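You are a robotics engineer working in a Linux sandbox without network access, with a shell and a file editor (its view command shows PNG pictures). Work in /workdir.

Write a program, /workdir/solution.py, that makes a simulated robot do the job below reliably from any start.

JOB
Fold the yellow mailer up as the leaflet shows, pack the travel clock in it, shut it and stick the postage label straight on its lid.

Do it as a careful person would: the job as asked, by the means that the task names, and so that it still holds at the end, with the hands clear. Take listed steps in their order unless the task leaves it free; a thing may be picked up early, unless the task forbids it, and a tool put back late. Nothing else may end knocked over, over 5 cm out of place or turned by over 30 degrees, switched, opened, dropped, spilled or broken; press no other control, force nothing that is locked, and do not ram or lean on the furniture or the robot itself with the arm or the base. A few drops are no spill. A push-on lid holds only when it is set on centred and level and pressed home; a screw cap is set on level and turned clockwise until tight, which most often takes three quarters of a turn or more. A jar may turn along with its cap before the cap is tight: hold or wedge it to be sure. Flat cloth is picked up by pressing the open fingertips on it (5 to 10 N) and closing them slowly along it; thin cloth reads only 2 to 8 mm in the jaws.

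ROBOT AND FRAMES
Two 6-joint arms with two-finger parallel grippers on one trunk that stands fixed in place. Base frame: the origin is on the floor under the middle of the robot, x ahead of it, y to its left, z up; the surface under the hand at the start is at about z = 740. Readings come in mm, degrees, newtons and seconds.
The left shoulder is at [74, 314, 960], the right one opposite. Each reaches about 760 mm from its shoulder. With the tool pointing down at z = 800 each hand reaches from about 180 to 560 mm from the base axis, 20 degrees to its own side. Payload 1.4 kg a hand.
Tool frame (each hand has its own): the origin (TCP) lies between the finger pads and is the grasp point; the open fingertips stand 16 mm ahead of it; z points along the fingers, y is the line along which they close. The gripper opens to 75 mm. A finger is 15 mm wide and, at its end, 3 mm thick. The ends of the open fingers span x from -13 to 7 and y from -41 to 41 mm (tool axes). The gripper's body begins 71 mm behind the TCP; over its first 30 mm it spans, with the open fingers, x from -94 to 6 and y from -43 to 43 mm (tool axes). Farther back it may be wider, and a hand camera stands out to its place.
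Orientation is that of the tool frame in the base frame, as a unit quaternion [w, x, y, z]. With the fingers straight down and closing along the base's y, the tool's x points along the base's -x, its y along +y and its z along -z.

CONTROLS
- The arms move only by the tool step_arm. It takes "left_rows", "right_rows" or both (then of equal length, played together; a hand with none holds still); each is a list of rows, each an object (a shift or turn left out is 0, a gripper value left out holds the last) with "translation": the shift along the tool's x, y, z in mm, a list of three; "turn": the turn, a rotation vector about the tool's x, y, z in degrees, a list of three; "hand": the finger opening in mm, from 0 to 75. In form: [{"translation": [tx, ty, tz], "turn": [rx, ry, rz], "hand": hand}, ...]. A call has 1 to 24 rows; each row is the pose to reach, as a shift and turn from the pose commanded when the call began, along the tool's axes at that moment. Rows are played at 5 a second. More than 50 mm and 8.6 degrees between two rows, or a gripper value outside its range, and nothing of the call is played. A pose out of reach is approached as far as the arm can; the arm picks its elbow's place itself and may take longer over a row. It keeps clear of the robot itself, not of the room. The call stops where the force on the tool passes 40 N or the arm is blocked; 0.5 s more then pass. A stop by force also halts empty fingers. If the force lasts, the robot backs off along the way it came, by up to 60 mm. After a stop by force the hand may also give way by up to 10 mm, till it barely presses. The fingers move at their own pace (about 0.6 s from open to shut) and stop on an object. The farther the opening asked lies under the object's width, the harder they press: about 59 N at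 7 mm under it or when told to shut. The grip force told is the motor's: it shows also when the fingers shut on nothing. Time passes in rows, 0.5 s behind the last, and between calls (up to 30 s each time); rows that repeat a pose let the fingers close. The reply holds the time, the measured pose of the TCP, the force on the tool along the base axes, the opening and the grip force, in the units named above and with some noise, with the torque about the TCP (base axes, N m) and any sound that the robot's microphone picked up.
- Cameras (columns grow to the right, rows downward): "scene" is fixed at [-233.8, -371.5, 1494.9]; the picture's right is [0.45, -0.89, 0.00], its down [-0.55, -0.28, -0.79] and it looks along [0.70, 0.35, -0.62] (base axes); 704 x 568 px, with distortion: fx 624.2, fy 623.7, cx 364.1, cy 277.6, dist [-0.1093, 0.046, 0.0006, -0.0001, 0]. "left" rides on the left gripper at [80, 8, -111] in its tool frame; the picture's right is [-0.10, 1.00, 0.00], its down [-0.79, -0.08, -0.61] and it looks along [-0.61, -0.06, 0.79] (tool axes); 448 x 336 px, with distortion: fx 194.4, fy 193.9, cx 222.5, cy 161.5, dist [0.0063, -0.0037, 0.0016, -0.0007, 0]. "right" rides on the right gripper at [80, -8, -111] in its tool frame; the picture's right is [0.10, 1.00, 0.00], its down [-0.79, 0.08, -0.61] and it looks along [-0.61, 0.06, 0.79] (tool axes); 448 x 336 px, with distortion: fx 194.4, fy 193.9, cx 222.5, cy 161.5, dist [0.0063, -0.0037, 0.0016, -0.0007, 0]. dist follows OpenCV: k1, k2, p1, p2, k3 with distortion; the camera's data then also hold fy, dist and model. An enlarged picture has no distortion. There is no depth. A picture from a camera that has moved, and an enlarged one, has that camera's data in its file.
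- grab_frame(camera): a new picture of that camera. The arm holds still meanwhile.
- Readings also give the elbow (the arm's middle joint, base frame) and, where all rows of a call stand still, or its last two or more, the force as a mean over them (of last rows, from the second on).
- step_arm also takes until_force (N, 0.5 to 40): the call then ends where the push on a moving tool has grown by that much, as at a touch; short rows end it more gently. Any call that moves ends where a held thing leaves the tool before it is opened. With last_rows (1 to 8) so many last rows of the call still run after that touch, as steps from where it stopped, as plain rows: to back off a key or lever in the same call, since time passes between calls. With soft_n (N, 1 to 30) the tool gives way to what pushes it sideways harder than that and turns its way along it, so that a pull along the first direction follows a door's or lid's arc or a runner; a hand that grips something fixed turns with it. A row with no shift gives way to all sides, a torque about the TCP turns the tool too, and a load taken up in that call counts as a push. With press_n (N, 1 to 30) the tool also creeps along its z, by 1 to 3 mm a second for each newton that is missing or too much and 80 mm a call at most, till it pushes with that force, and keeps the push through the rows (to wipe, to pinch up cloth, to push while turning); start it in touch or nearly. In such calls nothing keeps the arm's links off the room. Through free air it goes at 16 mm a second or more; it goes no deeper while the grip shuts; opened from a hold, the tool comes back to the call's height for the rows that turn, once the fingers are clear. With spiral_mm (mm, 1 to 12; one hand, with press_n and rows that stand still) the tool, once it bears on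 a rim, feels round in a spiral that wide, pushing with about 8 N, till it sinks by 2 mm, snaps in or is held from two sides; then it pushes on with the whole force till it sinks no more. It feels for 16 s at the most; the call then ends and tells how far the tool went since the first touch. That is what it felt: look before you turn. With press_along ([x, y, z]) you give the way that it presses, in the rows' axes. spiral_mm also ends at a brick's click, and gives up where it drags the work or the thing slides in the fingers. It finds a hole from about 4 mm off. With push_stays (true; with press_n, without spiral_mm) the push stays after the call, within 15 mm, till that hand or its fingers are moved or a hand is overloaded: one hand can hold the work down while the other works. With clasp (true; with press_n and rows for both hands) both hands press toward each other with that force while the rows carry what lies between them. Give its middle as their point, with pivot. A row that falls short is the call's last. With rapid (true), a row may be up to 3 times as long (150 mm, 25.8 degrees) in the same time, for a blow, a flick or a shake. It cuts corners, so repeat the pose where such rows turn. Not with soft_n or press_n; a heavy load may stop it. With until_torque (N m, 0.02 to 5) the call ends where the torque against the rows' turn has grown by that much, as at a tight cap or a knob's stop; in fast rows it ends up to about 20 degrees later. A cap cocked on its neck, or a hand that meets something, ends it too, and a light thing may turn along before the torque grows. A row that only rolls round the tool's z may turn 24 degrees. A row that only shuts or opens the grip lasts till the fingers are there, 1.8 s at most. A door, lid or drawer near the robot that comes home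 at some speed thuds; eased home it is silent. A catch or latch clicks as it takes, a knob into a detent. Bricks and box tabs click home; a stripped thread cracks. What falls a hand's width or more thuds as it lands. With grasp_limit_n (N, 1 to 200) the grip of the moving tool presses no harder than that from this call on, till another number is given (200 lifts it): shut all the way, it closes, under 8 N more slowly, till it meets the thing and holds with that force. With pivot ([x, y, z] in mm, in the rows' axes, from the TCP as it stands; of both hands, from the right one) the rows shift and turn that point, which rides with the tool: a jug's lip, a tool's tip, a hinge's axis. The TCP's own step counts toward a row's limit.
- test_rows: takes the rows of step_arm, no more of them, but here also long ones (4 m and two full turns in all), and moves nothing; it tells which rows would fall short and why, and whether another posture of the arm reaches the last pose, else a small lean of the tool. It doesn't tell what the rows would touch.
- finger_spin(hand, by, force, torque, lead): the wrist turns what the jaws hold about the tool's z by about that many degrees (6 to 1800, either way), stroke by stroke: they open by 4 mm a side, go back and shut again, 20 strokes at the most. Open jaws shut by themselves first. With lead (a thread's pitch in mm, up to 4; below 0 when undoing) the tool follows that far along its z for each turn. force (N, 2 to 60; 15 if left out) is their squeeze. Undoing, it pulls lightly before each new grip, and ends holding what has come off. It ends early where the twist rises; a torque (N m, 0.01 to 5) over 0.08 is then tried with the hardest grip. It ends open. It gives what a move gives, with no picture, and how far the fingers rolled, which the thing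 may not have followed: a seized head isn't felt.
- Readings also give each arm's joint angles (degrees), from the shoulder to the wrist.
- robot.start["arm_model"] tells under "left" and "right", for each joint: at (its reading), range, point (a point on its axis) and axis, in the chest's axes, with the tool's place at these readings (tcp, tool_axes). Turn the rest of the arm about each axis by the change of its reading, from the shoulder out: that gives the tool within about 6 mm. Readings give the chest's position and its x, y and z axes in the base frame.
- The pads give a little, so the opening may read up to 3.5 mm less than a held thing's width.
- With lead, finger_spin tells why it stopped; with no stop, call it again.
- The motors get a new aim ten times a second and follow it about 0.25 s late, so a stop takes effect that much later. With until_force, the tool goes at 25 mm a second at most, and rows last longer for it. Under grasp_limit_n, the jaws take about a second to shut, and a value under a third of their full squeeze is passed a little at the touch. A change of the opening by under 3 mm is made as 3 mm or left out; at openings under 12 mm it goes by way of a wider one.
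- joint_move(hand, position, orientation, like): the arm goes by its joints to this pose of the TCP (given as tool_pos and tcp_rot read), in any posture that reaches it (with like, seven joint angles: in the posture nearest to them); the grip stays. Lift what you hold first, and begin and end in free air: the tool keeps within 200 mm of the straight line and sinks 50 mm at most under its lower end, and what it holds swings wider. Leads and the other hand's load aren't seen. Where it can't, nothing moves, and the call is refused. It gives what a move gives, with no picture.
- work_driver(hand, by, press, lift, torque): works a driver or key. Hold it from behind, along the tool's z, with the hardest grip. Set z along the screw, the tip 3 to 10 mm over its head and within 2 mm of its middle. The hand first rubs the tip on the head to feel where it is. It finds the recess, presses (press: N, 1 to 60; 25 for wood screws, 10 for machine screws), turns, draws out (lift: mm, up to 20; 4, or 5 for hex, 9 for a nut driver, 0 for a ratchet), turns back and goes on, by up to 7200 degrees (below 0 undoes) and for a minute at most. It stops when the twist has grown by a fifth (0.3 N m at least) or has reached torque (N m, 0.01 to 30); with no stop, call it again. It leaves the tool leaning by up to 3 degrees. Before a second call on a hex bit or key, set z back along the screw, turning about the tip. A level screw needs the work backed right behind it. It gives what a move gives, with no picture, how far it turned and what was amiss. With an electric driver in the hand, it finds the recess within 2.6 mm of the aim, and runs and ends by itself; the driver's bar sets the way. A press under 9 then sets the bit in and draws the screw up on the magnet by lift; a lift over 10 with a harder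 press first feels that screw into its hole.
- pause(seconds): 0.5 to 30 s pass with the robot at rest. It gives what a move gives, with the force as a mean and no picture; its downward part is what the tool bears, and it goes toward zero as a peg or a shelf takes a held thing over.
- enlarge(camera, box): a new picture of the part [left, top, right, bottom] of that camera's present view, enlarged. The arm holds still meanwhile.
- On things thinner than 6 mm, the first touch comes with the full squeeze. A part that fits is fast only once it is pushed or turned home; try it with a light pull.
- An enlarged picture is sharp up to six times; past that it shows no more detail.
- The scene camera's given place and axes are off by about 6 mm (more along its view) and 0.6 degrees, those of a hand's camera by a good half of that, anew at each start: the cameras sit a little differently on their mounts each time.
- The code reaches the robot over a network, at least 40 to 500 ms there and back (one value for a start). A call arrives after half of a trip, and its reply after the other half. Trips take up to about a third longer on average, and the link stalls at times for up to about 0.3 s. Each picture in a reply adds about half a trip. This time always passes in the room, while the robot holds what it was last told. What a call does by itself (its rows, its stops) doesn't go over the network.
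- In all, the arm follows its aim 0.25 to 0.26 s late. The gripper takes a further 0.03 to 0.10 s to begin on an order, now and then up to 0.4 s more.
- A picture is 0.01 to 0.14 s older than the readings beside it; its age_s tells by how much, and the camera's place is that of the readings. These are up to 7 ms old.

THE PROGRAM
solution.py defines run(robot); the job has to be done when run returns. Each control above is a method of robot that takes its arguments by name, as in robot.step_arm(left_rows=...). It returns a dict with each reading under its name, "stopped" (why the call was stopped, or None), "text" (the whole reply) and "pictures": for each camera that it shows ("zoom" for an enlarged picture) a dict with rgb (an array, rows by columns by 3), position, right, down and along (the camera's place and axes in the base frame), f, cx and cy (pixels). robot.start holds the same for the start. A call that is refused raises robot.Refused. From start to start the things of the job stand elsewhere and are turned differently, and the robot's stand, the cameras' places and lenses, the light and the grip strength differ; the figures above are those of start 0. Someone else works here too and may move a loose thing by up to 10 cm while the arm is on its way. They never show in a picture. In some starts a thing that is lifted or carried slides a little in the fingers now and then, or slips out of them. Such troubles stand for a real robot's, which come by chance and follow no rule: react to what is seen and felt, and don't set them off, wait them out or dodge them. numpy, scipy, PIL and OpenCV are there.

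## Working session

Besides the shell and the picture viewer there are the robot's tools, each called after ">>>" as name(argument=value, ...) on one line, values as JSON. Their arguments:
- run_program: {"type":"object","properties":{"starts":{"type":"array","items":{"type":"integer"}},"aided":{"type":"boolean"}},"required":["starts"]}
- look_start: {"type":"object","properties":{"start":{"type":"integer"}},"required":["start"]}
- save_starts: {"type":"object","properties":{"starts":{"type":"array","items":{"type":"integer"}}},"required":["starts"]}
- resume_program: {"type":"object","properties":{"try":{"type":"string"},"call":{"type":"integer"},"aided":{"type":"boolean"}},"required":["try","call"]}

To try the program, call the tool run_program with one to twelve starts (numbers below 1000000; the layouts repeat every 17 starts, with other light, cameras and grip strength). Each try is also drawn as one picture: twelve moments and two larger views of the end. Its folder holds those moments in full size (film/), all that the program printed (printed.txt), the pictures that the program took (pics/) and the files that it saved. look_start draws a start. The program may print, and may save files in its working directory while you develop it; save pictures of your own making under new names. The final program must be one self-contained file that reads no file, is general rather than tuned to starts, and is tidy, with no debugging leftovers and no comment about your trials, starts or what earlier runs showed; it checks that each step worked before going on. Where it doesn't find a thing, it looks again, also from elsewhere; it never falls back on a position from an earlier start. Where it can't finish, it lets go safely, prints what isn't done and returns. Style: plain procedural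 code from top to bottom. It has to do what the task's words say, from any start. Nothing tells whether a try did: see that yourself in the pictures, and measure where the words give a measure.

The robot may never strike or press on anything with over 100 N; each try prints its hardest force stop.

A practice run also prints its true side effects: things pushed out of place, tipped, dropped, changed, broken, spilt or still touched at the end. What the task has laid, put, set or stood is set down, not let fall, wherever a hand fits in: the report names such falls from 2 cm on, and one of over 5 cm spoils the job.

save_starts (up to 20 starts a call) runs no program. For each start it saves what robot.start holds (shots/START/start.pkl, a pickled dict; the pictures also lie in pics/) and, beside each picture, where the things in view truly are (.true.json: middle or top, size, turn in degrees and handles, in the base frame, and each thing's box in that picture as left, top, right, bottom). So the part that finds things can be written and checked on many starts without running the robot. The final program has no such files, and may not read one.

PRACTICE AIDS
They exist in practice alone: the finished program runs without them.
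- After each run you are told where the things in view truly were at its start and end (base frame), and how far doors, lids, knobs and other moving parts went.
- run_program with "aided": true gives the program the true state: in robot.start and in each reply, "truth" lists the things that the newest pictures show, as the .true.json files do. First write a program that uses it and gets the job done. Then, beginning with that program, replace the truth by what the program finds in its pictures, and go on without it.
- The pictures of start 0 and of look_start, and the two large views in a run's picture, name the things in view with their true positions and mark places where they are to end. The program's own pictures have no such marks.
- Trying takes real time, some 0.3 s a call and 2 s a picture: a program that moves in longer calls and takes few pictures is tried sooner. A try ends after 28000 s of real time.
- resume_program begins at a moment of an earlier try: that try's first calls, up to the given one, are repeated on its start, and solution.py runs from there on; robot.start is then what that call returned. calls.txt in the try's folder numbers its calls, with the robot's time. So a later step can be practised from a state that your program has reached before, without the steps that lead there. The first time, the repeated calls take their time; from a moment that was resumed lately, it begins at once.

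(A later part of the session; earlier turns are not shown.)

```bash
cd /workdir && cat src/c_vis.py src/e_cal.py src/f_fit.py
```

```text
# ---------------------------------------------------------------- cameras

def camera_pose(picture):
    R = np.array([picture['right'], picture['down'], picture['along']], float).T
    return pose(picture['position'], Rotation.from_matrix(R).as_matrix())


def pixels(view, c):
    """Pixels of points given in the camera's frame."""
    depth = np.maximum(c[..., 2], 1)
    x, y = np.clip(c[..., 0] / depth, -1.7, 1.7), np.clip(c[..., 1] / depth, -1.7, 1.7)
    if view.get('dist') is not None:
        k1, k2, p1, p2, k3 = view['dist']
        r2 = np.minimum(x * x + y * y, 2.5)
        g = 1 + k1 * r2 + k2 * r2 ** 2 + k3 * r2 ** 3
        x, y = x * g + 2 * p1 * x * y + p2 * (r2 + 2 * x * x), y * g + p1 * (r2 + 2 * y * y) + 2 * p2 * x * y
    return np.stack([view['f'] * x + view['cx'], view.get('fy', view['f']) * y + view['cy']], -1)


def project(view, points):
    return pixels(view, apply(inv(view['pose']), points))


def rays(view, points):
    """Directions through pixels, in the camera's frame."""
    K = np.array([[view['f'], 0, view['cx']], [0, view.get('fy', view['f']), view['cy']], [0, 0, 1.]])
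    dist = np.array(view['dist'], float) if view.get('dist') is not None else None
    q = cv2.undistortPoints(np.asarray(points, float).reshape(-1, 1, 2), K, dist)[:, 0]
    return np.c_[q, np.ones(len(q))]


def on_level(view, points, z):
    """Where the rays through pixels meet the level z."""
    d = rays(view, points) @ view['pose'][:3, :3].T
    return view['pose'][:3, 3] + d * ((z - view['pose'][2, 3]) / d[:, 2])[:, None]


def look(camera, box=None):
    """A new picture, with the calibrated pose of its camera."""
    if box is None:
        view = dict(S['robot'].grab_frame(camera=camera)['pictures'][camera])
    else:
        view = dict(S['robot'].enlarge(camera=camera, box=[int(v) for v in box])['pictures']['zoom'])
    view['name'] = camera
    if camera == 'scene':
        view['pose'] = camera_pose(view)
    else:
        view['pose'] = tool(camera) @ twist(S['cal'][camera][12:18]) @ S['mount'][camera]
    view['tools'] = {side: (tool(side), opening(side), joints(side)) for side in SIDES}
    keep(view)
    return view


def sample(image, q):
    return map_coordinates(image, [q[..., 1], q[..., 0]], order=1, mode='nearest')


# ---------------------------------------------------------------- calibration

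def finger_corners(gap):
    """The corners of the two fingertips that stand out in the hand camera's picture."""
    return np.array([[5.8, -gap / 2 - 1.3, 16], [5.8, gap / 2 + 1.3, 16]])


def sight_fingertips(side):
    """Rays from the hand's camera to its two fingertips, or None against a dark background."""
    corners = apply(inv(S['mount'][side]), finger_corners(opening(side)))
    col, row = pixels(S['robot'].start['pictures'][side], corners).mean(0)
    view = look(side, [col - 76, row - 57, col + 76, row + 57])
    zoom = view['f'] / S['robot'].start['pictures'][side]['f']
    found = []
    for q in pixels(view, corners):
        left, top = np.maximum(q - zoom * np.array([20, 18]), 0).astype(int)
        patch = view['rgb'][top:top + int(42 * zoom), left:left + int(40 * zoom)].max(2)
        patch = cv2.resize(cv2.GaussianBlur(patch, (0, 0), .7), None, fx=3, fy=3, interpolation=cv2.INTER_CUBIC)
        dark, bright = np.percentile(patch, [5, 70])
        labels = cv2.connectedComponents(np.uint8(patch < (dark + bright) / 2))[1]
        if bright - dark < 40 or not labels[-1].any():
            return None
        rows, cols = np.nonzero(labels == np.bincount(labels[-1][labels[-1] > 0]).argmax())
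        if rows.min() == 0:
            return None
        found.append([left + (cols[rows < rows.min() + 3 * zoom].mean() + .5) / 3 - .5, top + rows.min() / 3 - .5])
    seen = rays(view, found)[:, :2]
    expected = corners[:, :2] / corners[:, 2:]
    gap = np.abs(np.diff(seen - expected, axis=0)[0])
    return (seen, opening(side)) if gap[0] < .06 and gap[1] < .015 else None


def fit_calibration(sights, tips):
    """Fit both arms' errors, their cameras' mounts and the blank's place to all sightings."""
    count, M0 = len(CAL_SPREAD), S['M']

    def arm_misses(side, x, M):
        cal = x * CAL_SPREAD
        mount = twist(cal[12:18]) @ S['mount'][side]
        misses = [x]
        for q, torque, fine, C, weight in sights[side]:
            misses.append(weight @ untwist(inv(true_chain(side, q, cal, torque)[0] @ fine @ mount @ C) @ M))
        for seen, gap in tips[side]:
            c = apply(inv(mount), finger_corners(gap))
            misses.append((c[:, :2] / c[:, 2:] - seen).ravel() / .0012)
        return np.concatenate(misses)

    def misses(x):
        M = M0 @ flat(*x[-3:], z=0)
        return np.r_[arm_misses('left', x[:count], M), arm_misses('right', x[count:-3], M), x[-3:] / 30]
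    first = np.r_[S['cal']['left'] / CAL_SPREAD, S['cal']['right'] / CAL_SPREAD, 0, 0, 0]
    fit = least_squares(misses, first, loss='soft_l1', f_scale=2.5, max_nfev=15)
    S['M'] = M0 @ flat(*fit.x[-3:], z=0)
    for side, x in zip(SIDES, (fit.x[:count], fit.x[count:-3])):
        before = tool(side)
        S['cal'][side] = x * CAL_SPREAD
        S['aim'][side] = tool(side) @ inv(before) @ S['aim'][side]
    note('cal', round(fit.cost), len(fit.fun), S['M'][:3, 3], yaw_of(S['M']), S['cal']['left'][:6], S['cal']['right'][:6])


def lookout(side, heading=40):
    return tip_at([290, -SIGN[side] * 210 + 30, 945], hand_axes(side, heading, -5))


def find_blank():
    for heading in (40, 10, 70):
        move(lookout('left', heading), lookout('right', heading), hands=(75, 75))
        for side in SIDES:
            learn_lag(side)
        views = [look(side) for side in SIDES]
        rough = search_blank(views)
        for view in views:
            fit = fit_blank(view, rough) if rough is not None else None
            if fit:
                T = view['pose'] @ fit[0]
                S['M'] = flat(T[0, 3], T[1, 3], yaw_of(T))
                note('found', S['M'][:2, 3], round(yaw_of(T), 1))
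                return views
    raise Failed('the flat mailer was not found')


def sight_blank(side):
    """Look at the flat blank from several postures of one arm. Gives these sightings and those of its fingertips."""
    sights, tips = [], []
    centre = apply(S['M'], [0, 30, 0])
    centre[0] = np.clip(centre[0], 320, 430)
    for ahead, aside, up, heading, lean, roll in (
            (0, 40, 110, 20, 0, 0), (30, 60, 50, 90, 0, 0), (40, 30, 70, 90, 25, 50), (0, 60, 50, 90, 45, -70),
            (-50, 50, 60, 20, 35, 20), (-30, -30, 60, 45, 15, -60), (30, -20, 80, 90, 20, 0), (-20, 100, 70, 60, -10, 0)):
        go(side, tip_at(centre + [ahead, -SIGN[side] * aside, up], hand_axes(side, heading, lean, 0, roll)), hold=1)
        learn_lag(side)
        fit = fit_blank(look(side), S['M'])
        if fit:
            q = joints(side)
            slack = np.diag([.4, .4, .3, .08, .08, .08]) ** 2
            sights.append((q, weight_torque(side, q), inv(chain(side, q)[0]) @ read_pose(side), fit[0],
                           np.linalg.cholesky(np.linalg.inv(fit[1] + slack)).T))
        if len(tips) < 2:
            tips += filter(None, [sight_fingertips(side)])
    go(side, lookout(side))
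    return sights, tips


def calibrate():
    """Calibrate both arms on the flat blank. The resting hand watches that the blank stays where it is meanwhile."""
    for _ in range(3):
        find_blank()
        sights, tips, good = {}, {}, True
        for side in SIDES:
            before = look(OTHER[side])
            sights[side], tips[side] = sight_blank(side)
            after = look(OTHER[side])
            changed = (yellow_mask(before) != yellow_mask(after)) & (hand_mask(before) + hand_mask(after) == 0)
            moved = cv2.erode(np.uint8(changed), np.ones((3, 3))).sum() > .02 * yellow_mask(before).sum()
            note(side, len(sights[side]), len(tips[side]), cv2.erode(np.uint8(changed), np.ones((3, 3))).sum() / yellow_mask(before).sum())
            good = good and len(sights[side]) >= 5 and tips[side] and not moved
        if good:
            S['raw'] = sights, tips
            return fit_calibration(sights, tips)
    raise Failed('the arms could not be calibrated')
# ---------------------------------------------------------------- following the mailer's shape

NAMES = list(PANELS)


def panel_map():
    """The number of the panel at each square millimetre of the flat blank."""
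    raster = np.full((501, 501), -1, np.int32)
    for k, name in enumerate(NAMES):
        cv2.fillPoly(raster, [np.int32(np.array(PANELS[name][3]) + 250.5)], k)
    return raster


PANEL_MAP = panel_map()


def panel_at(points):
    cell = np.clip(points[..., :2] + 250.5, 0, 500).astype(int)
    return PANEL_MAP[cell[..., 1], cell[..., 0]]


def panel_edges():
    """Points on all panels' outlines: place, outward normal, panel, and the crease that they lie on or -1."""
    rows = np.array([[*e, k] for k, name in enumerate(NAMES) for e in edge_points(PANELS[name][3], 5)])
    own, beyond = rows[:, 4].astype(int), panel_at(rows[:, :2] + 3.5 * rows[:, 2:4])
    parents = np.array([NAMES.index(PANELS[name][0] or 'floor') for name in NAMES])
    crease = np.where(beyond < 0, -1, np.where(parents[own] == beyond, own, np.where(parents[beyond] == own, beyond, -1)))
    return np.c_[rows[:, :2], np.full(len(rows), CARD / 2)], np.c_[rows[:, 2:4], np.zeros(len(rows))], own, crease


EDGE, EDGE_OUT, EDGE_PANEL, EDGE_CREASE = panel_edges()


def fill_convex(mask, view, points, value=1):
    c = apply(inv(view['pose']), points)
    if (c[:, 2] > 5).any():
        cv2.fillConvexPoly(mask, cv2.convexHull(np.int32(np.round(pixels(view, c)))), value)


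def hand_mask(view):
    """Where the two hands are in a picture."""
    mask = np.zeros(view['rgb'].shape[:2], np.uint8)
    for side, (T, gap, _) in view['tools'].items():
        for k, part in enumerate(hand_parts(gap)):
            if side != view['name'] or k not in (1, 2):
                fill_convex(mask, view, apply(T, part))
    return cv2.dilate(mask, np.ones((7, 7), np.uint8))


def prepare(view):
    rgb = cv2.GaussianBlur(view['rgb'].astype(np.float32), (0, 0), .6)
    light = rgb[..., :2].mean(2) + 10
    view['tint'] = np.clip(((light - 10 - rgb[..., 2]) / light - .22) / .36, 0, 1)
    view['shade'], view['yellow'], view['hands'] = np.log(light), yellow_mask(view), hand_mask(view)
    return view


def placed_edges(angles, faces, chosen=slice(None)):
    """The edge points on the given faces (+1: the inside) and their outward normals, in the mailer's frame."""
    T = np.array(list(panel_poses(angles).values()))[EDGE_PANEL[chosen]]
    points = EDGE[chosen] + np.outer(faces, Z) * CARD / 2
    return np.einsum('nij,nj->ni', T[:, :3, :3], points) + T[:, :3, 3], np.einsum('nij,nj->ni', T[:, :3, :3], EDGE_OUT[chosen])


def shape_mask(view, M, angles):
    """Where the mailer should be in a picture."""
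    mask = np.zeros(view['yellow'].shape, np.uint8)
    for name, T in panel_poses(angles).items():
        for z in (0, CARD / 2, CARD):
            cv2.fillPoly(mask, [np.int32(project(view, apply(M @ T, [(x, y, z) for x, y in PANELS[name][3]])) * 8)], 1, shift=3)
    return mask


def shown_edges(view, M, angles):
    """The edge points that a picture should show: numbers, faces, pixels, outward directions, and which are on the outline."""
    eye, backs = apply(inv(M), view['pose'][:3, 3]), [inv(T) for T in panel_poses(angles).values()]
    eyes = np.array([apply(B, eye) for B in backs]) - Z * CARD / 2
    near = np.sign(eyes[EDGE_PANEL, 2])
    points, out = placed_edges(angles, near)
    bent = np.array([abs(angles.get(name, 0)) > 30 for name in NAMES] + [True])
    ok = bent[EDGE_CREASE] & (np.abs(eyes[EDGE_PANEL, 2]) > .04 * np.linalg.norm(points - eye, axis=1))
    for k, B in enumerate(backs):
        p = apply(B, points) - Z * CARD / 2
        crossing = p + (eyes[k] - p) * (p[:, 2] / (p[:, 2] - eyes[k, 2] + 1e-9))[:, None]
        ok &= ~((p[:, 2] * eyes[k, 2] < 0) & (panel_at(crossing) == k))
    faces = np.where((((eye - points) * out).sum(1) > 0) & (EDGE_CREASE < 0), 0, near)
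    points = placed_edges(angles, faces)[0]
    C = inv(view['pose']) @ M
    q = pixels(view, apply(C, points))
    ok &= (apply(C, points)[:, 2] > 20) & (q > 6).all(1) & (q < np.array(view['tint'].shape[::-1]) - 7).all(1)
    chosen = np.nonzero(ok)[0]
    chosen = chosen[view['hands'][np.int32(q[chosen, 1]), np.int32(q[chosen, 0])] == 0]
    points, out, q = points[chosen], out[chosen], q[chosen]
    face_normals = np.array([B[2, :3] for B in backs])[EDGE_PANEL[chosen]]
    normal = (pixels(view, apply(C, points + np.cross(face_normals, out))) - q)[:, ::-1] * [-1, 1] * near[chosen, None]
    normal /= np.linalg.norm(normal, axis=1)[:, None] + 1e-9
    return chosen, faces[chosen], q, normal, sample(shape_mask(view, M, angles), q + 2 * normal) == 0


def edge_steps(view, q, normal, outline, reach):
    """Along each normal, where the yellow ends (on the outline) or its shade changes (within it), and how clearly."""
    steps = np.arange(-reach - 1, reach + 1.1, .5)
    line = q[:, None] + steps[:, None] * normal[:, None]
    tint, shade = sample(view['tint'], line), sample(view['shade'], line)
    fall = np.where(outline[:, None], tint[:, :-4] - tint[:, 4:], 1.5 * np.abs(shade[:, :-4] - shade[:, 4:]) * tint[:, :-4] * tint[:, 4:])
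    return strongest(fall * (1 - .3 * np.abs(steps[2:-2]) / reach), steps[2:-2])


def match(view, M, angles):
    """How well a shape of the mailer covers the yellow in a picture and lies on its edges."""
    _, _, q, normal, outline = shown_edges(view, M, angles)
    edges = (np.minimum(edge_steps(view, q, normal, outline, 2)[1], .3) - .15)[~outline].sum() / .15 if len(q) else 0
    return 3 * edges - ((shape_mask(view, M, angles) != view['yellow']) & (view['hands'] == 0)).sum()


def scan_crease(views, name, candidates):
    """Set a crease to the angle that fits the pictures best."""
    S['angles'][name] = float(max(candidates, key=lambda a: sum(match(v, S['M'], {**S['angles'], name: a}) for v in views)))


def refine(views, loose, reaches=(10, 6, 4, 3)):
    """Fit the mailer's place and its creases, the loose ones above all, to the pictures. Gives the share of the outline found."""
    M0, angles0 = S['M'], dict(S['angles'])
    names = [name for name in NAMES[1:] if angles0[name] or name in loose]
    x = np.zeros(3 + len(names) + 6 * len(views))
    scale = np.r_[20, 20, 10, [8 if name in loose else 3 for name in names], [1, 1, 1, .25, .25, .25] * len(views)]

    def unpack(x):
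        cameras = [v['pose'] @ twist(d) for v, d in zip(views, x[3 + len(names):].reshape(-1, 6))]
        return M0 @ flat(*x[:3], z=0), {**angles0, **{n: angles0[n] + d for n, d in zip(names, x[3:])}}, cameras

    def misses(x):
        M, angles, cameras = unpack(x)
        return np.concatenate([((pixels(v, apply(inv(C) @ M, placed_edges(angles, faces, chosen)[0])) - q) * normal).sum(1)
                               for v, C, (chosen, faces, q, normal, _) in zip(views, cameras, found)])
    for reach in reaches:
        M, angles, cameras = unpack(x)
        found, shown = [], 1
        for view, C in zip(views, cameras):
            chosen, faces, q, normal, outline = shown_edges({**view, 'pose': C}, M, angles)
            shift, height = edge_steps(view, q, normal, outline, reach)
            found.append([a[height > .2] for a in (chosen, faces, q + shift[:, None] * normal, normal, outline)])
            shown += outline.sum()
        outline = np.concatenate([f[4] for f in found])
        r = misses(x)
        jac = np.array([(misses(x + .01 * e) - r) / .01 for e in np.eye(len(x))]).T
        step = np.zeros(len(x))
        for width in np.geomspace(reach, max(.8, reach / 4), 8):
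            w = np.where(outline, 1, .25 * (reach < 5)) / (1 + ((r + jac @ step) / width) ** 2) ** 2
            step = -np.linalg.solve(jac.T * w @ jac + np.diag(6 / scale ** 2), jac.T @ (w * r) + 6 * x / scale ** 2)
        x = x + step
    S['M'], S['angles'], _ = unpack(x)
    share = (np.abs(misses(x))[outline] < 1.5).sum() / shown
    fitted(share, shown, x[:3], names)
    return share


def relocate(views):
    """Search a wide area for the mailer in its known shape."""
    points = placed_edges(S['angles'], np.zeros(len(EDGE)))[0][::5]
    shifts = np.array([(x, y, 0) for x in range(-150, 151, 6) for y in range(-150, 151, 6)])
    votes = [cv2.GaussianBlur(np.where(v['hands'], .7, v['yellow']).astype(np.float32), (0, 0), 3) for v in views]
    best = (0, S['M'])
    for turn in range(-48, 49, 6):
        M = S['M'] @ flat(0, 0, turn, 0)
        score = sum(sample(vote, project(v, apply(M, points) + shifts[:, None])).mean(1) for v, vote in zip(views, votes))
        best = max(best, (score.max(), pose(shifts[score.argmax()]) @ M), key=lambda b: b[0])
    S['M'] = best[1]


def survey(views, ranges):
    """Bring the mailer's place and its creases up to date; ranges tells which may have moved, and how far.

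    Gives the share of its outline that was found."""
    M, angles, results = S['M'], S['angles'], []
    for wide in (False, True):
        S['M'], S['angles'] = M, dict(angles)
        if wide:
            relocate(views)
        refine(views, (), (16, 10, 6))
        for name, (low, high) in ranges.items():
            scan_crease(views, name, np.arange(low, high + 1, 4))
        results.append((refine(views, ranges), S['M'], S['angles']))
        if results[-1][0] > .8:
            break
    share, S['M'], S['angles'] = max(results, key=lambda r: r[0])
    return share


def on_panel(name, x, y, z=CARD / 2, angles=None):
    """The frame of a panel at a point of it, in the base frame."""
    return S['M'] @ panel_poses({**S['angles'], **(angles or {})})[name] @ pose([x, y, z])
```

```bash
cd /workdir && cat dev/devtools.py dev/f.py dev/x.py dev/off.py
```

```text
import pickle, os, sys, time
np.set_printoptions(suppress=True, precision=2, linewidth=200)
DEV = {'calls': 0, 'truth': {}, 'out': None}
SHORT = {'front wall': 'F', 'back wall': 'B', 'lid': 'L', 'tuck flap': 'T'}
for _s in ('left', 'right'):
    for _n, _k in (('outer wall', 'o'), ('wall top', 't'), ('inner wall', 'i'), ('front ear', 'fe'), ('back ear', 'be'), ('lid wing', 'w')):
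        SHORT[_s + ' ' + _n] = _s[0] + _k


STAGES = 'calibrate slide_blank slide_box move_clock raise_wing break_creases set_back_wall set_front_wall fold_ears raise_side_wall roll_side_wall pinch_side_wall seat_tab lock_side_wall inspect fold_wing fork_tuck shut_lid take_clock pack_clock take_label lay_label'


def note(*a):
    if DEV['out'] is None:
        DEV['out'] = open('notes.txt', 'a')
    print(*a, file=DEV['out'], flush=True)


class Spy:
    def __init__(self, robot):
        self.robot = robot; self.start = robot.start; self.Refused = robot.Refused
        self.take(robot.start)

    def take(self, r):
        DEV['truth'] = {t['name']: t for t in r.get('truth', [])}
        DEV.setdefault('things', {}).update({n: t for n, t in DEV['truth'].items() if n in ('travel clock', 'label feeder', 'postage label')})

    def __getattr__(self, name):
        def call(**kw):
            r = getattr(self.robot, name)(**kw)
            DEV['calls'] += 1
            self.take(r)
            return r
        return call


def truth_text():
    T = DEV['truth']
    if 'yellow mailer' not in T:
        return ''
    m = T['yellow mailer']
    head = 'M %g %g %g y%g t%g ' % (*m['centre'], m['yaw'], m['tilt'])
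    head, DEV['head'] = head if head != DEV.get('head') else '', head
    last, out = DEV.setdefault('last', {}), []
    for n, k in SHORT.items():
        if 'yellow mailer ' + n in T and abs(T['yellow mailer ' + n]['now'] - last.get(k, 0)) > DEV.get('step', 1.5):
            last[k] = T['yellow mailer ' + n]['now']; out.append('%s=%d' % (k, round(last[k])))
    return head + '| ' + ' '.join(out)


def truth_M():
    m = DEV['truth']['yellow mailer']
    return flat(m['centre'][0], m['centre'][1], m['yaw'])


def heard():
    r = S['reply']
    known = ('time', 'left_', 'right_', 'chest', 'left joints allow', 'right joints allow')
    extra = [l for l in r['text'].split('\n') if not l.startswith(known)]
    if 'M' in S:
        Mi = inv(S['M'])
        o = '#%d t%.0f ' % (DEV['calls'], r['time'])
        for side in SIDES:
            P = DEV.get('point', {}).get(side, TIP)
            p = apply(Mi @ tool(side), P)
            moved = np.linalg.norm(p - DEV.get(side, 0)) > 2 or np.abs(S['cmd'][side] - DEV.get(side + 'c', 0)).max() > .01 or abs(opening(side) - DEV.get(side + 'o', 0)) > .5
            if moved:
                DEV[side] = p; DEV[side + 'c'] = S['cmd'][side]; DEV[side + 'o'] = opening(side)
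                o += '%s(%.0f %.0f %.0f) e(%.0f %.0f %.0f) f(%.0f %.0f %.0f) o%.1f ' % (side[0].upper(), *p, *(p - apply(Mi @ S['aim'][side], P)), *felt(side), opening(side))
        note(o.replace('-0 ','0 ').replace('-0)','0)'), truth_text(), warnings(), *extra)
    if DEV.get('strict') and (r['stopped'] and 'held thing' not in r['stopped'] or 'out of reach' in r['text']):
        raise SystemExit('stopped')


def keep(view):
    d = {k: v for k, v in view.items()}
    d['rgb'] = cv2.imencode('.png', view['rgb'])[1]
    d['truth'] = DEV['truth']; d['M'] = S.get('M'); d['angles'] = dict(S.get('angles', {}))
    os.makedirs('views', exist_ok=True)
    pickle.dump(d, open('views/%04d_%s.pkl' % (DEV['calls'], view['name']), 'wb'))


def shot(centre=(0, 0, 30), size=170, hands=()):
    v = dict(S['scene0']); v['pose'] = camera_pose(v)
    c = apply(S['M'], centre); q = project(v, c); w = size * v['f'] / np.linalg.norm(c - v['pose'][:3, 3])
    look('scene', [max(0, q[0] - w), max(0, q[1] - .8 * w), min(704, q[0] + w), min(568, q[1] + .8 * w)])
    for h in hands:
        look(h)


def checkpoint(name):
    state = {k: v for k, v in S.items() if k != 'robot'}
    state['reply'] = {k: v for k, v in S['reply'].items() if k != 'pictures'}
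    pickle.dump((state, DEV['calls'], S['robot'].start), open('cp_%s.pkl' % name, 'wb'))


def staged(f):
    def g(*a, **k):
        r = f(*a, **k)
        checkpoint(DEV['calls'])
        if 'DRY' not in globals():
            note('==', f.__name__, *[v for v in a if isinstance(v, str)], DEV['calls'], r if isinstance(r, (int, float)) else '')
        return r
    g.__name__ = f.__name__
    return g


def dev_begin(robot, restore=None):
    spy = Spy(robot)
    for n in STAGES.split():
        if n in globals():
            globals()[n] = staged(globals()[n])
    if restore:
        state, DEV['calls'], spy.start = pickle.load(open('/workdir/runs/%s/cp_%s.pkl' % restore, 'rb'))
        S.update(state); S['robot'] = spy
    else:
        begin(spy)
        S['scene0'] = robot.start['pictures']['scene']


def zoom(side, p, size=40):
    v = dict(S['robot'].start['pictures'][side])
    v['pose'] = camera_pose(v) if side == 'scene' else tool(side) @ twist(S['cal'][side][12:18]) @ S['mount'][side]
    c = apply(S['M'], p); q = project(v, c); w = max(size * v['f'] / np.linalg.norm(c - v['pose'][:3, 3]), 20)
    H, W = v['rgb'].shape[:2]
    w = min(w, W / 2 - 1)
    q = np.clip(q, [w, .75 * w], [W - w, H - .75 * w])
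    return look(side, [q[0] - w, q[1] - .75 * w, q[0] + w, q[1] + .75 * w])


TRUE = {'front': 'front wall', 'back': 'back wall', 'lid': 'lid', 'tuck': 'tuck flap'}
for _s in ('left', 'right'):
    for _n, _k in (('outer wall', 'outer'), ('wall top', 'top'), ('inner wall', 'inner'), ('front ear',) * 2, ('back ear',) * 2, ('lid wing', 'wing')):
        TRUE[_s + ' ' + _k] = _s + ' ' + _n


def fitted(share, shown, d, names):
    T = DEV['truth']
    note('  fit %.2f/%d d(%.1f %.1f %.1f)' % (share, shown, *d), ' '.join('%s=%.0f/%s' % (SHORT[TRUE[n]], S['angles'][n], '%.0f' % T['yellow mailer ' + TRUE[n]]['now'] if 'yellow mailer ' + TRUE[n] in T else '') for n in names))


def felt(side):
    q = joints(side)
    T, p, a = chain(side, q)
    goal = T @ inv(read_pose(side)) @ S['cmd'][side]
    c = q.copy()
    for _ in range(5):
        U, p2, a2 = chain(side, c)
        c += np.linalg.lstsq(np.c_[np.radians(np.cross(a2, U[:3, 3] - p2)), a2].T, np.r_[goal[:3, 3] - U[:3, 3], rotvec(goal[:3, :3] @ U[:3, :3].T)], rcond=1e-3)[0]
    behind = c - q - S['lag'][side][1] * weight_torque(side, q) - S['lag'][side][2] - S['lag'][side][0] * S['way'][side]
    give = np.degrees(np.cross(a, apply(T, TIP) - p) / 1000 / STIFFNESS[:, None])
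    return S['M'][:3, :3].T @ np.linalg.lstsq(give, behind, rcond=None)[0]


def cloud(gap):
    key = ('cloud', round(gap))
    if key not in DEV:
        out = []
        for part in hand_parts(gap):
            c = part.reshape(2, 2, 2, 3)
            n = [2 + int(np.linalg.norm(np.diff(c, axis=k), axis=3).max() / 9) for k in range(3)]
            w = [np.c_[1 - np.linspace(0, 1, k), np.linspace(0, 1, k)] for k in n]
            g = np.einsum('ia,jb,kc,abcd->ijkd', *w, c)
            m = np.ones(n, bool); m[1:-1, 1:-1, 1:-1] = False
            out.append(g[m])
        DEV[key] = np.concatenate(out)
    return DEV[key]


def warn(key, value):
    w = DEV.setdefault('warn', {})
    w[key] = min(w.get(key, 1e9), value)


def warnings():
    return ' '.join('!%s=%.0f' % kv for kv in DEV.pop('warn', {}).items())


def planned(goals):
    from scipy.spatial import cKDTree
    P = {}
    for side in SIDES:
        T, gap = goals[side][:2] if side in goals else (S['aim'][side], None)
        gap = S['hand'][side] if gap is None else gap
        c = cloud(gap)
        U, p, a = true_chain(side, S['q'][side], S['cal'][side], weight_torque(side, S['q'][side]))
        push = goals[side][2] if side in goals else S['push'][side]
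        Uc, pc, ac = chain(side, S['q'][side] + np.degrees(np.cross(a, apply(U, TIP) - p) @ push / 1000 / STIFFNESS))
        ball = np.array([unit(v) for v in np.random.RandomState(0).randn(40, 3)]) * 45
        pm, am = (pc, ac) if side in goals else chain(side, S['q'][side])[1:]
        ax = -SIGN[side] * am[4]; e = unit(np.cross(ax, [.3, .2, 1])); g = np.cross(ax, e)
        motor = [pm[4] + h * ax + k * (cosd(t) * e + sind(t) * g) for h in (-30, 5, 38) for t in range(0, 360, 20) for k in (38, 19)]
        P[side] = np.concatenate([apply(T, c), motor] + [ball + x for x in (p[3], (p[3] + p[4]) / 2, (2 * p[3] + p[2]) / 3)])
        if side in goals:
            short = np.linalg.norm(untwist(inv(U) @ T))
            if short > 2:
                warn(side[0] + 'short', -short)
            low = P[side][:len(c)][c[:, 2] < -30, 2].min() - TABLE
            if low < 10:
                warn(side[0] + 'table', low)
            C = apply(Uc, c)
            x = np.r_[C[C[:, 2] < 845, 0], 999].min()
            if x < 160:
                warn(side[0] + 'slab', x)
            if 'DRY' in globals():
                from scipy.spatial import ConvexHull
                if ('hull', round(gap)) not in DEV:
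                    DEV['hull', round(gap)] = [ConvexHull(part).equations for part in hand_parts(gap)]
                for name, U in panel_poses(S['angles']).items():
                    if ('grid', name) not in DEV:
                        r, k = np.nonzero(PANEL_MAP[::3, ::3] == NAMES.index(name))
                        DEV['grid', name] = np.c_[k * 3 - 250, r * 3 - 250, np.full(len(r), 1.5)]
                    g = apply(inv(T) @ S['M'] @ U, DEV['grid', name])
                    depth = min((g @ e[:, :3].T + e[:, 3]).max(1).min() for e in DEV['hull', round(gap)])
                    if depth < 1.5:
                        warn(side[0] + ':' + (SHORT[TRUE[name]] if name in TRUE else name), depth)
            for name, t in DEV.get('things', {}).items():
                d = np.linalg.norm(np.maximum(np.abs(apply(inv(flat(*t['centre'][:2], t['yaw'], t['centre'][2])), P[side])) - np.array(t['size']) / 2, 0), axis=1).min()
                if d < 10:
                    warn(side[0] + name.split()[1], d)
    dd, ii = cKDTree(P['left']).query(P['right'], distance_upper_bound=30)
    d = dd.min()
    if d < 14:
        if DEV.get('where'):
            print('   near', apply(inv(S['M']), P['right'][dd.argmin()]), len(P['left']) - ii[dd.argmin()], len(dd) - dd.argmin())
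        warn('hands', d)


def okay(side, T, gap=0, floor=8):
    c = hand_parts(gap).reshape(-1, 3)
    return apply(T, c[c[:, 2] < -30])[:, 2].min() > TABLE + floor and wrist_points(side, T, gap) is not None


def span(values, test):
    good = [v for v in values if test(v)]
    return '%d..%d' % (good[0], good[-1]) if good else '-'




def dry(**a):
    if 'DRY' in globals():
        S['angles'].update({n: a[SHORT[TRUE[n]]] for n in TRUE if SHORT[TRUE[n]] in a})


def full(robot):
    spy = Spy(robot)
    for n in STAGES.split():
        globals()[n] = staged(globals()[n])
    DEV['step'] = 2
    DEV['point'] = {s: pad(s) for s in SIDES}
    S['scene0'] = robot.start['pictures']['scene']
    main(spy)


main = run
run = full
def lt():
    t=DEV['truth'].get('postage label')
    note('   label',t and (t['centre'],t['yaw'],t['tilt'],t['foot_top_z']))
def side():
    zoom('left',(15,-5,60),70); lt()
def run(robot):
    dev_begin(robot,('067_start8','peeled'))
    DEV['strict']=1; DEV['step']=3
    DEV['things']={}; DEV['where']='DRY' in globals()
    go('left',tip_at([470,-20,860],hand_axes('left',15,45)))
    look('left',[150,120,300,232]); look('left')
    go('left',watch('left',(-35,10,55),95,35,140))
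    survey({},['left'])
    L=S['M']@pose([15,1,51.5])
    def arc(a,up=0): return label_grip(L,42-69*cosd(a),69*sind(a)+up,32)
    go('right',[raised(S['aim']['right'],10)@pose(-30*Z),shifted(arc(38,45),110),arc(38,25),arc(38,12)]); side()
    checkpoint('hover'); note('hover',DEV['calls'])
    for a in (38,28,16,6):
        go('right',arc(a),mm=4); side()
    hold_down('left',-12,18,30,42,6,95,z=50); lt()
    checkpoint('held'); note('held',DEV['calls'])
    go('right',S['aim']['right']@pose([0,-7,0]),14,rows=3); look('right'); lt()
    for k in (8,12,30):
        go('right',shifted(S['aim']['right'],0,-k,0),mm=4); zoom('left',(15,-25,55),45); lt()
    let_up('left',40)
    go('left',watch('left',(-35,10,55),95,35,140),75); side()
import glob,pickle,types,os,sys,time
for _f in sorted(glob.glob('/workdir/src/[a-y]_*.py')): exec(compile(open(_f).read(),_f,'exec'))
from PIL import Image
np.set_printoptions(suppress=True,precision=2,linewidth=200)
note=print
def keep(v): pass
def heard(): pass
def save(a,name='m'): Image.fromarray(np.ascontiguousarray(a)).save('/workdir/pics/'+name+'.png')
def start(s):
    st=pickle.load(open('/workdir/shots/%d/start.pkl'%(s%17),'rb')); begin(types.SimpleNamespace(start=st)); return st
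def loadview(f):
    v=pickle.load(open(f,'rb')); v['rgb']=cv2.imdecode(v['rgb'],1); v['n']=int(os.path.basename(f)[:4]); return v
def rundir(r):
    if r in ('-',None): return sorted(glob.glob('/workdir/runs/*'))[-1]
    a=str(r).split('_'); return sorted(glob.glob('/workdir/runs/%03d_*%s'%(int(a[0]),'start'+a[1] if len(a)>1 else '')) or glob.glob('/workdir/runs/%03d_*start%s_*'%(int(a[0]),a[1])))[0]
def views(r,pat='*'): return [loadview(f) for f in sorted(glob.glob(rundir(r)+'/views/'+pat+'.pkl'))]
def montage(ims,cols=3,w=448,h=350):
    ims=[cv2.resize(i,(w,h),interpolation=cv2.INTER_AREA if i.shape[1]>w else cv2.INTER_CUBIC) for i in ims]
    while len(ims)%cols: ims.append(ims[0]*0)
    return np.vstack([np.hstack(ims[i:i+cols]) for i in range(0,len(ims),cols)])
def fitted(share,shown,d,names): print('fit %.2f/%d'%(share,shown),d,{n:round(S['angles'][n]) for n in names})
def overlay(v,M=None,angles=None,k=2):
    M=S['M'] if M is None else M; angles=S['angles'] if angles is None else angles
    if 'tint' not in v: prepare(v)
    im=cv2.resize(v['rgb'],None,fx=k,fy=k,interpolation=cv2.INTER_CUBIC)
    c,f,q,n,o=shown_edges(v,M,angles)
    for p,b in zip(q,o): cv2.circle(im,tuple(np.int32((p+.5)*k)),1,(255,0,0) if b else (0,0,255),-1)
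    cs=cv2.findContours(v['hands'],cv2.RETR_LIST,cv2.CHAIN_APPROX_SIMPLE)[0]
    cv2.polylines(im,[c*k for c in cs],True,(0,200,0),1)
    return im if v['name']=='scene' else im[::-1,::-1].copy()
TRUE = {'front': 'front wall', 'back': 'back wall', 'lid': 'lid', 'tuck': 'tuck flap'}
for _s in ('left', 'right'):
    for _n, _k in (('outer wall', 'outer'), ('wall top', 'top'), ('inner wall', 'inner'), ('front ear',) * 2, ('back ear',) * 2, ('lid wing', 'wing')):
        TRUE[_s + ' ' + _k] = _s + ' ' + _n
def tr(v): return {n:v['truth']['yellow mailer '+t]['now'] for n,t in TRUE.items() if 'yellow mailer '+t in v['truth']}
def sh(n): return ''.join(w[0] for w in n.split()) if ' ' in n else n[0].upper()
```

```bash
cd /workdir && cat src/i_things.py; cat src/d_blank.py | head -60
```

```text
# ---------------------------------------------------------------- the clock and the label

CLOCK = np.array([72., 50., 24.])
LABEL = np.array([60., 84.])
FEEDER_TOP = TABLE + 75


def rectangle(size):
    return np.array([(-1, -1), (1, -1), (1, 1), (-1, 1)]) * np.asarray(size)[:2] / 2


def blue_mask(view):
    rgb = cv2.GaussianBlur(view['rgb'].astype(np.float32), (0, 0), .7) + 8
    rgb /= np.median(rgb[rgb.min(2) >= np.percentile(rgb.min(2), 80)], axis=0)
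    return (rgb[..., 2] > 1.3 * rgb[..., 0]) & (rgb[..., 2] > 1.08 * rgb[..., 1]) & (rgb[..., 0] < .6) & (hand_mask(view) == 0)


def spot_clock(view):
    """The clock's pose in a picture, from the outline of its blue case; None if it is not in full view."""
    turns = np.arange(0, 360, 10)
    ways = np.c_[cosd(turns), sind(turns)]
    case = np.array([(*(c + r * w), z) for c in rectangle(CLOCK - 10) for w in ways[::3] for r, z in ((3, 0), (5, 4), (5, 20), (3, 24))])
    best = (1.2, None)
    for contour in sorted(cv2.findContours(np.uint8(blue_mask(view)), cv2.RETR_EXTERNAL, cv2.CHAIN_APPROX_NONE)[0], key=len)[-3:]:
        if len(contour) < 40:
            continue
        extent = (contour[:, 0] @ ways.T).max(0) + .3
        centre = on_level(view, contour[:, 0], TABLE + CLOCK[2] / 2).mean(0)
        mm = np.linalg.norm(centre - view['pose'][:3, 3]) / view['f']

        def misses(x):
            return np.r_[((project(view, apply(flat(*x), case)) @ ways.T).max(0) - extent) * mm, (x[3] - TABLE) / 2]
        for yaw in (0, 45, 90, 135):
            fit = least_squares(misses, [*centre[:2], yaw, TABLE], max_nfev=20)
            best = min(best, (np.sqrt(np.mean(fit.fun ** 2)) / max(1, mm), flat(*fit.x[:3])), key=lambda b: b[0])
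    return best[1]


def fit_label(view, L, reaches=(10, 6, 3, 2)):
    """Fit the edges of the flat label, which is bright in blue against the feeder and the mailer alike."""
    edges = np.array(edge_points(rectangle(LABEL), 3))
    points, out = (np.c_[part, np.zeros(len(edges))] for part in (edges[:, :2], edges[:, 2:]))
    blue, hands = cv2.GaussianBlur(view['rgb'][..., 2].astype(np.float32), (0, 0), .7), hand_mask(view)
    mm = np.linalg.norm(L[:3, 3] - view['pose'][:3, 3]) / view['f']
    for reach in reaches:
        steps = np.arange(-4 * reach - 8, 4 * reach + 9) * max(mm, .5) / 2
        line = project(view, apply(L, points[:, None] + steps[:, None] * out[:, None]))
        b = sample(blue, line)
        shift, height = strongest(b[:, 6:-10] - np.maximum(b[:, 10:-6], np.maximum(b[:, 13:-3], b[:, 16:])), steps[8:-8])
        ok = (height > .2 * np.percentile(b, 85)) & (sample(hands, line).max(1) == 0)
        if ok.sum() < 40:
            return None

        def misses(d):
            return np.r_[(((apply(flat(*d[:3], 0), points) - points) * out).sum(1) + d[3] - shift)[ok], d[3]]
        fit = least_squares(misses, np.zeros(4), loss='cauchy', f_scale=reach / 5, bounds=([-30, -30, -30, -1.5], [30, 30, 30, 1.5]))
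        L = L @ flat(*fit.x[:3], 0)
    return L if (np.abs(fit.fun[:-1]) < max(.8, .6 * mm)).sum() > .5 * len(edges) else None


def spot_label(view):
    """The pose of the label on its dark feeder in a picture, its y axis pointing away from its free end; or None."""
    cell = 3
    x, y = np.meshgrid(np.arange(150, 800, cell), np.arange(-600, 600, cell))
    q = project(view, np.dstack([x, y, np.full(x.shape, FEEDER_TOP)])).astype(np.float32)
    light = cv2.dilate(view['rgb'].max(2), np.ones((2, 2)))
    vote = np.clip(6 * (light / np.percentile(light, 90) - .55), -1, 1) * (hand_mask(view) == 0) * ~yellow_mask(view)
    votes = cv2.remap(np.float32(vote), q[..., 0], q[..., 1], cv2.INTER_LINEAR)
    best = (.45, None)
    for yaw in range(0, 360, 6):
        scores = []
        for size, centre, sign in ((LABEL, (0, 0), 1), ((24, 70), (-45, 25), -1), ((24, 70), (45, 25), -1), ((100, 30), (0, 61), -1)):
            shape = np.zeros((71, 71), np.float32)
            cv2.fillPoly(shape, [np.int32((rectangle(size) + centre) @ rot(Z, yaw)[:2, :2].T / cell + 35.5)], 1)
            scores.append(cv2.filter2D(votes, -1, sign * shape / shape.sum(), borderType=cv2.BORDER_CONSTANT))
        _, score, _, (col, row) = cv2.minMaxLoc((np.min(scores, 0) + np.mean(scores, 0)) / 2)
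        if score > best[0]:
            best = (score, flat(x[row, col], y[row, col], yaw, FEEDER_TOP))
    return None if best[1] is None else fit_label(view, best[1])


def seek(side, spot, name):
    """Look for a thing on a hand's own side of the table, from one place after another."""
    for x, y, heading, lean in ((315, 300, 0, 24), (400, 250, 0, 24), (260, 370, 0, 5), (380, 360, -15, 30), (330, 170, 25, 15)):
        go(side, tip_at([x, 50 - SIGN[side] * y, 915], hand_axes(side, heading, lean)), 75)
        T = spot(look(side))
        if T is not None:
            return T
    raise Failed('the %s was not found' % name)


def clock_grip(C):
    """A tool pose that takes the clock across its width, and how much it leans along its length."""
    first = wrap(-yaw_of(C) - 20, 180) + 20
    for lean, tilt in ((12, 0), (24, 0), (12, -15), (12, 15), (24, -25), (24, 25)):
        for heading in (first, wrap(first + 180)):
            T = tip_at(apply(C, [0, 0, 6]), hand_axes('left', heading, lean, tilt))
            if all(wrist_points('left', raised(T, z), 75) is not None for z in (0, 50)):
                return T, lean
    raise Failed('the clock is out of reach')


def holds_clock():
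    return 43 < opening('left') < 56


def take_clock():
    C = seek('left', spot_clock, 'clock')
    for height in (90, 48, 48, 48):
        go('left', raised(clock_grip(C)[0], height), 75, hold=2)
        before, C = C, spot_clock(look('left'))
        if C is None:
            return None
        if height < 50 and np.linalg.norm(C[:3, 3] - before[:3, 3]) < 6:
            break
    T, lean = clock_grip(C)
    go('left', [raised(T, 26), T], mm=10)
    grip('left', 38, 7, grasp_limit_n=45)
    go('left', raised(T, 12), mm=5)
    if holds_clock():
        return lean
    go('left', T, 75, rows=3, grasp_limit_n=200)
    return None


def set_clock_down(ways):
    """Carry the clock along these ways, as long as it stays in the fingers, and let it go at the end of the last."""
    for way in ways + [(ways[-1], -2 * Z)]:
        if holds_clock():
            go('left', way, mm=15, rows=3)
    go('left', S['aim']['left'], 58, rows=4, grasp_limit_n=200)
    go('left', S['aim']['left'] @ pose(-62 * Z))


def move_clock(place):
    if take_clock() is not None:
        T = tip_at([*place, TABLE + 6], S['aim']['left'][:3, :3])
        set_clock_down([raised(T, 12), T])
    rise('left', 50, 75)


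def pack_clock():
    """Carry the clock low over the table, then lower it into the mailer along the open lid."""
    move(parked('left'), parked('right'))
    lean = take_clock()
    if lean is None:
        rise('left', 100, 75)
        return
    T = at('left', (0, -4, CARD + 8), 90, lean, np.clip(85 - S['angles']['back'] - S['angles']['lid'], -13, -6), TIP)
    over = T @ pose(-60 * np.array([sind(lean), 0, cosd(lean)]))
    set_clock_down([[shifted(over, -190, -20, -48), shifted(over, -150, -15, -48)], shifted(over, -140, -15), [shifted(over, 0, -15), over], T])
    go('left', [shifted(S['aim']['left'], 0, -25, 10), shifted(S['aim']['left'], -90, -25, 30), parked('left')])


def clock_packed(views):
    for view in views:
        floor = np.zeros(view['yellow'].shape, np.uint8)
        fill_convex(floor, view, apply(S['M'], np.c_[rectangle([160, 100]), np.full(4, CARD + CLOCK[2])]))
        if blue_mask(view)[floor > 0].sum() > .015 * floor.sum():
            return True
    return False


def label_grip(L, skew, pitch, y=-24, z=0, point=TIP):
    """Tool pose with the fingers over and under the label's near end."""
    return L @ tip_at([0, y, z], rot(X, -pitch) @ axes([-sind(skew), cosd(skew), 0], y=-Z), point)


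def label_goal(slope=0):
    """The label's place on the lid, its near end raised by an angle."""
    return S['M'] @ pose([21, 1.5, 50]) @ about([0, LABEL[1] / 2, 0], X, -slope)


def label_posture(L):
    """How the fingers may stand to the label so that they reach both the feeder and the lid."""
    for pitch in (30, 36, 42):
        for skew in (-10, 0, -18, 10, -26, 20):
            if all(wrist_points('right', label_grip(P, skew, pitch + 2, y, z), 20) is not None
                   for P in (L, label_goal()) for y, z in ((-20, 0), (-50, 8), (-15, 70))):
                return skew, pitch
    raise Failed('the label is out of reach')


def take_label():
    """Peel the label off the feeder and hold it over the lid. Gives its pose there, or None if it is not in the fingers."""
    def lower_pad(y, z, gap):
        return label_grip(L, skew, pitch, y, z, [0, gap / 2, 2]), None, gap
    L = seek('right', spot_label, 'label')
    for lean in (20, 32):
        go('right', tip_at(L[:3, 3], hand_axes('right', np.clip(yaw_of(L) + 90, -25, 25), lean), [0, 0, 125]), hold=1)
        near = spot_label(look('right'))
        if near is not None:
            L = near
            break
    skew, pitch = label_posture(L)
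    T = lower_pad(-42, -9, 34)[0]
    go('right', [raised(T @ pose(-20 * Z), 70), raised(T @ pose(-32 * Z), 25), T @ pose(-30 * Z), T], 34, rows=3)
    go('right', [lower_pad(-42, 2, 24), lower_pad(-41, 5, 12), lower_pad(-40, 7, 0), lower_pad(-40, 7, 0)], rows=3)
    go('right', [label_grip(L, skew, pitch + 3, -13, z) for z in (53, 80)], mm=6)
    hover = label_grip(label_goal(), skew, pitch + 2, -11, 56)
    move(watch('left', (-30, 14, 55), 97, 35, 140), [shifted(hover, 110, 0, 45), raised(hover, 15), hover], hands=(75, None), hold=2)
    return fit_label(look('left'), tool('right') @ inv(label_grip(np.eye(4), skew, -6)), (16, 10, 6, 3, 2))


def lay_label(L):
    """Set the label's far edge on the lid, roll it down, and press it on all over."""
    T = label_goal(np.degrees(np.arccos(L[2, 2]))) @ inv(L) @ S['aim']['right']
    held = apply(inv(L) @ S['aim']['right'], TIP)
    way = [tip_at(apply(label_goal(a), held), T[:3, :3]) for a in (38, 28, 16, 6)]
    go('right', [raised(way[0], 10)] + way, mm=4)
    hold_down('left', -19, 16, 28, 42, 6, 98, z=50)
    go('right', way[-1] @ pose(-5 * Y), 14, rows=3)
    go('right', [shifted(S['aim']['right'], x, y) for x, y in ((3, -22), (50, -24))], mm=4)
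    go('right', shifted(S['aim']['right'], 90, 30, 60))
    go('right', parked('right'))
    for x, y in ((0, -13), (-18, -18), (18, -18), (18, 21), (-18, 21)):
        T = at('left', (x - 21, y, 50), 90, 30)
        go('left', [S['aim']['left'], raised(S['aim']['left'], 20), raised(T, 20), raised(T, 3), (T, -8 * Z)], rows=2, hold=2)
    let_up('left', 40)
    go('left', parked('left'))
# ---------------------------------------------------------------- the mailer

# The mailer's frame: origin under the middle of its floor, x to the right, y toward the lid.
CARD = 3.0


def mirrored(half):
    return half + [(-x, y) for x, y in half[::-1]]


def make_panels():
    """name: (parent, point on the crease, axis that folds it up, outline), all on the flat blank."""
    panels = {
        'floor': (None, None, None, mirrored([(88.2, -51.5), (88.2, 51.5)])),
        'front': ('floor', (0, -51.5), -X, mirrored([(3, -89.2), (8, -92.2), (11.1, -99.6), (86.3, -99.6), (86.3, -51.5)])),
        'back': ('floor', (0, 51.5), X, mirrored([(86.3, 51.5), (86.3, 100.7)])),
        'lid': ('back', (0, 99.6), X, mirrored([(78.2, 99.6), (78.2, 200.5)])),
        'tuck': ('lid', (0, 199), X, mirrored([(72.8, 199), (72.8, 220.6), (71.2, 228.4), (66, 235.9), (59.9, 240), (50.8, 241.9)]))}
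    sides = {
        'outer': ('floor', 88.2, [(88.2, -51.5), (95.3, -53), (137.8, -53), (137.8, 53), (95.3, 53), (88.2, 51.5)]),
        'top': ('outer', 136.2, [(136.2, -48.8), (143.1, -48.8), (143.1, 48.8), (136.2, 48.8)]),
        'inner': ('top', 143.1, [(143.1, -48.8), (150, -48.6), (190.4, -45.7), (190.4, -10.1), (193.3, -8), (193.3, 8),
                                 (190.4, 10.1), (190.4, 45.7), (150, 48.6), (143.1, 48.8)]),
        'front ear': ('front', 84.9, [(84.9, -97.6), (108.2, -96.2), (133.1, -81.8), (133.1, -59), (129.3, -55.2), (84.9, -55.2)]),
        'back ear': ('back', 84.9, [(84.9, 55.2), (129.3, 55.2), (133.1, 59), (133.1, 81.8), (108.2, 96.2), (84.9, 97.6)]),
        'wing': ('lid', 76.6, [(76.6, 103), (83.8, 103.9), (89.4, 106.7), (97.5, 113.6), (104.1, 122), (110.3, 131.9),
                               (116.8, 145), (116.8, 179.4), (76.6, 194.2)])}
    for side in SIDES:
        s = SIGN[side]
        for name, (parent, x, outline) in sides.items():
            parent = parent if parent in panels else side + ' ' + parent
            panels[side + ' ' + name] = (parent, (s * x, 0), -s * Y, [(s * x, y) for x, y in outline][::s])
    return panels


PANELS = make_panels()


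def panel_poses(angles):
    """For each panel, the pose that takes it from the flat blank to its place at these crease angles."""
    poses = {}
    for name, (parent, point, axis, _) in PANELS.items():
        poses[name] = poses[parent] @ about([*point, CARD / 2], axis, angles.get(name, 0)) if parent else np.eye(4)
    return poses


def on_blank(x, y):
    return any(cv2.pointPolygonTest(np.float32(p[3]), (float(x), float(y)), False) >= 0 for p in PANELS.values())


def edge_points(outline, step):
    """Points along an outline, each with its outward normal."""
    outline = np.array(outline, float)
    points = []
    for a, b in zip(outline, np.roll(outline, -1, 0)):
        length = np.linalg.norm(b - a)
        count = int(length / step + .3) if length > 7 else 0
        points += [[*(a + (b - a) * (k + .5) / count), (b - a)[1] / length, (a - b)[0] / length] for k in range(count)]
    return points
```

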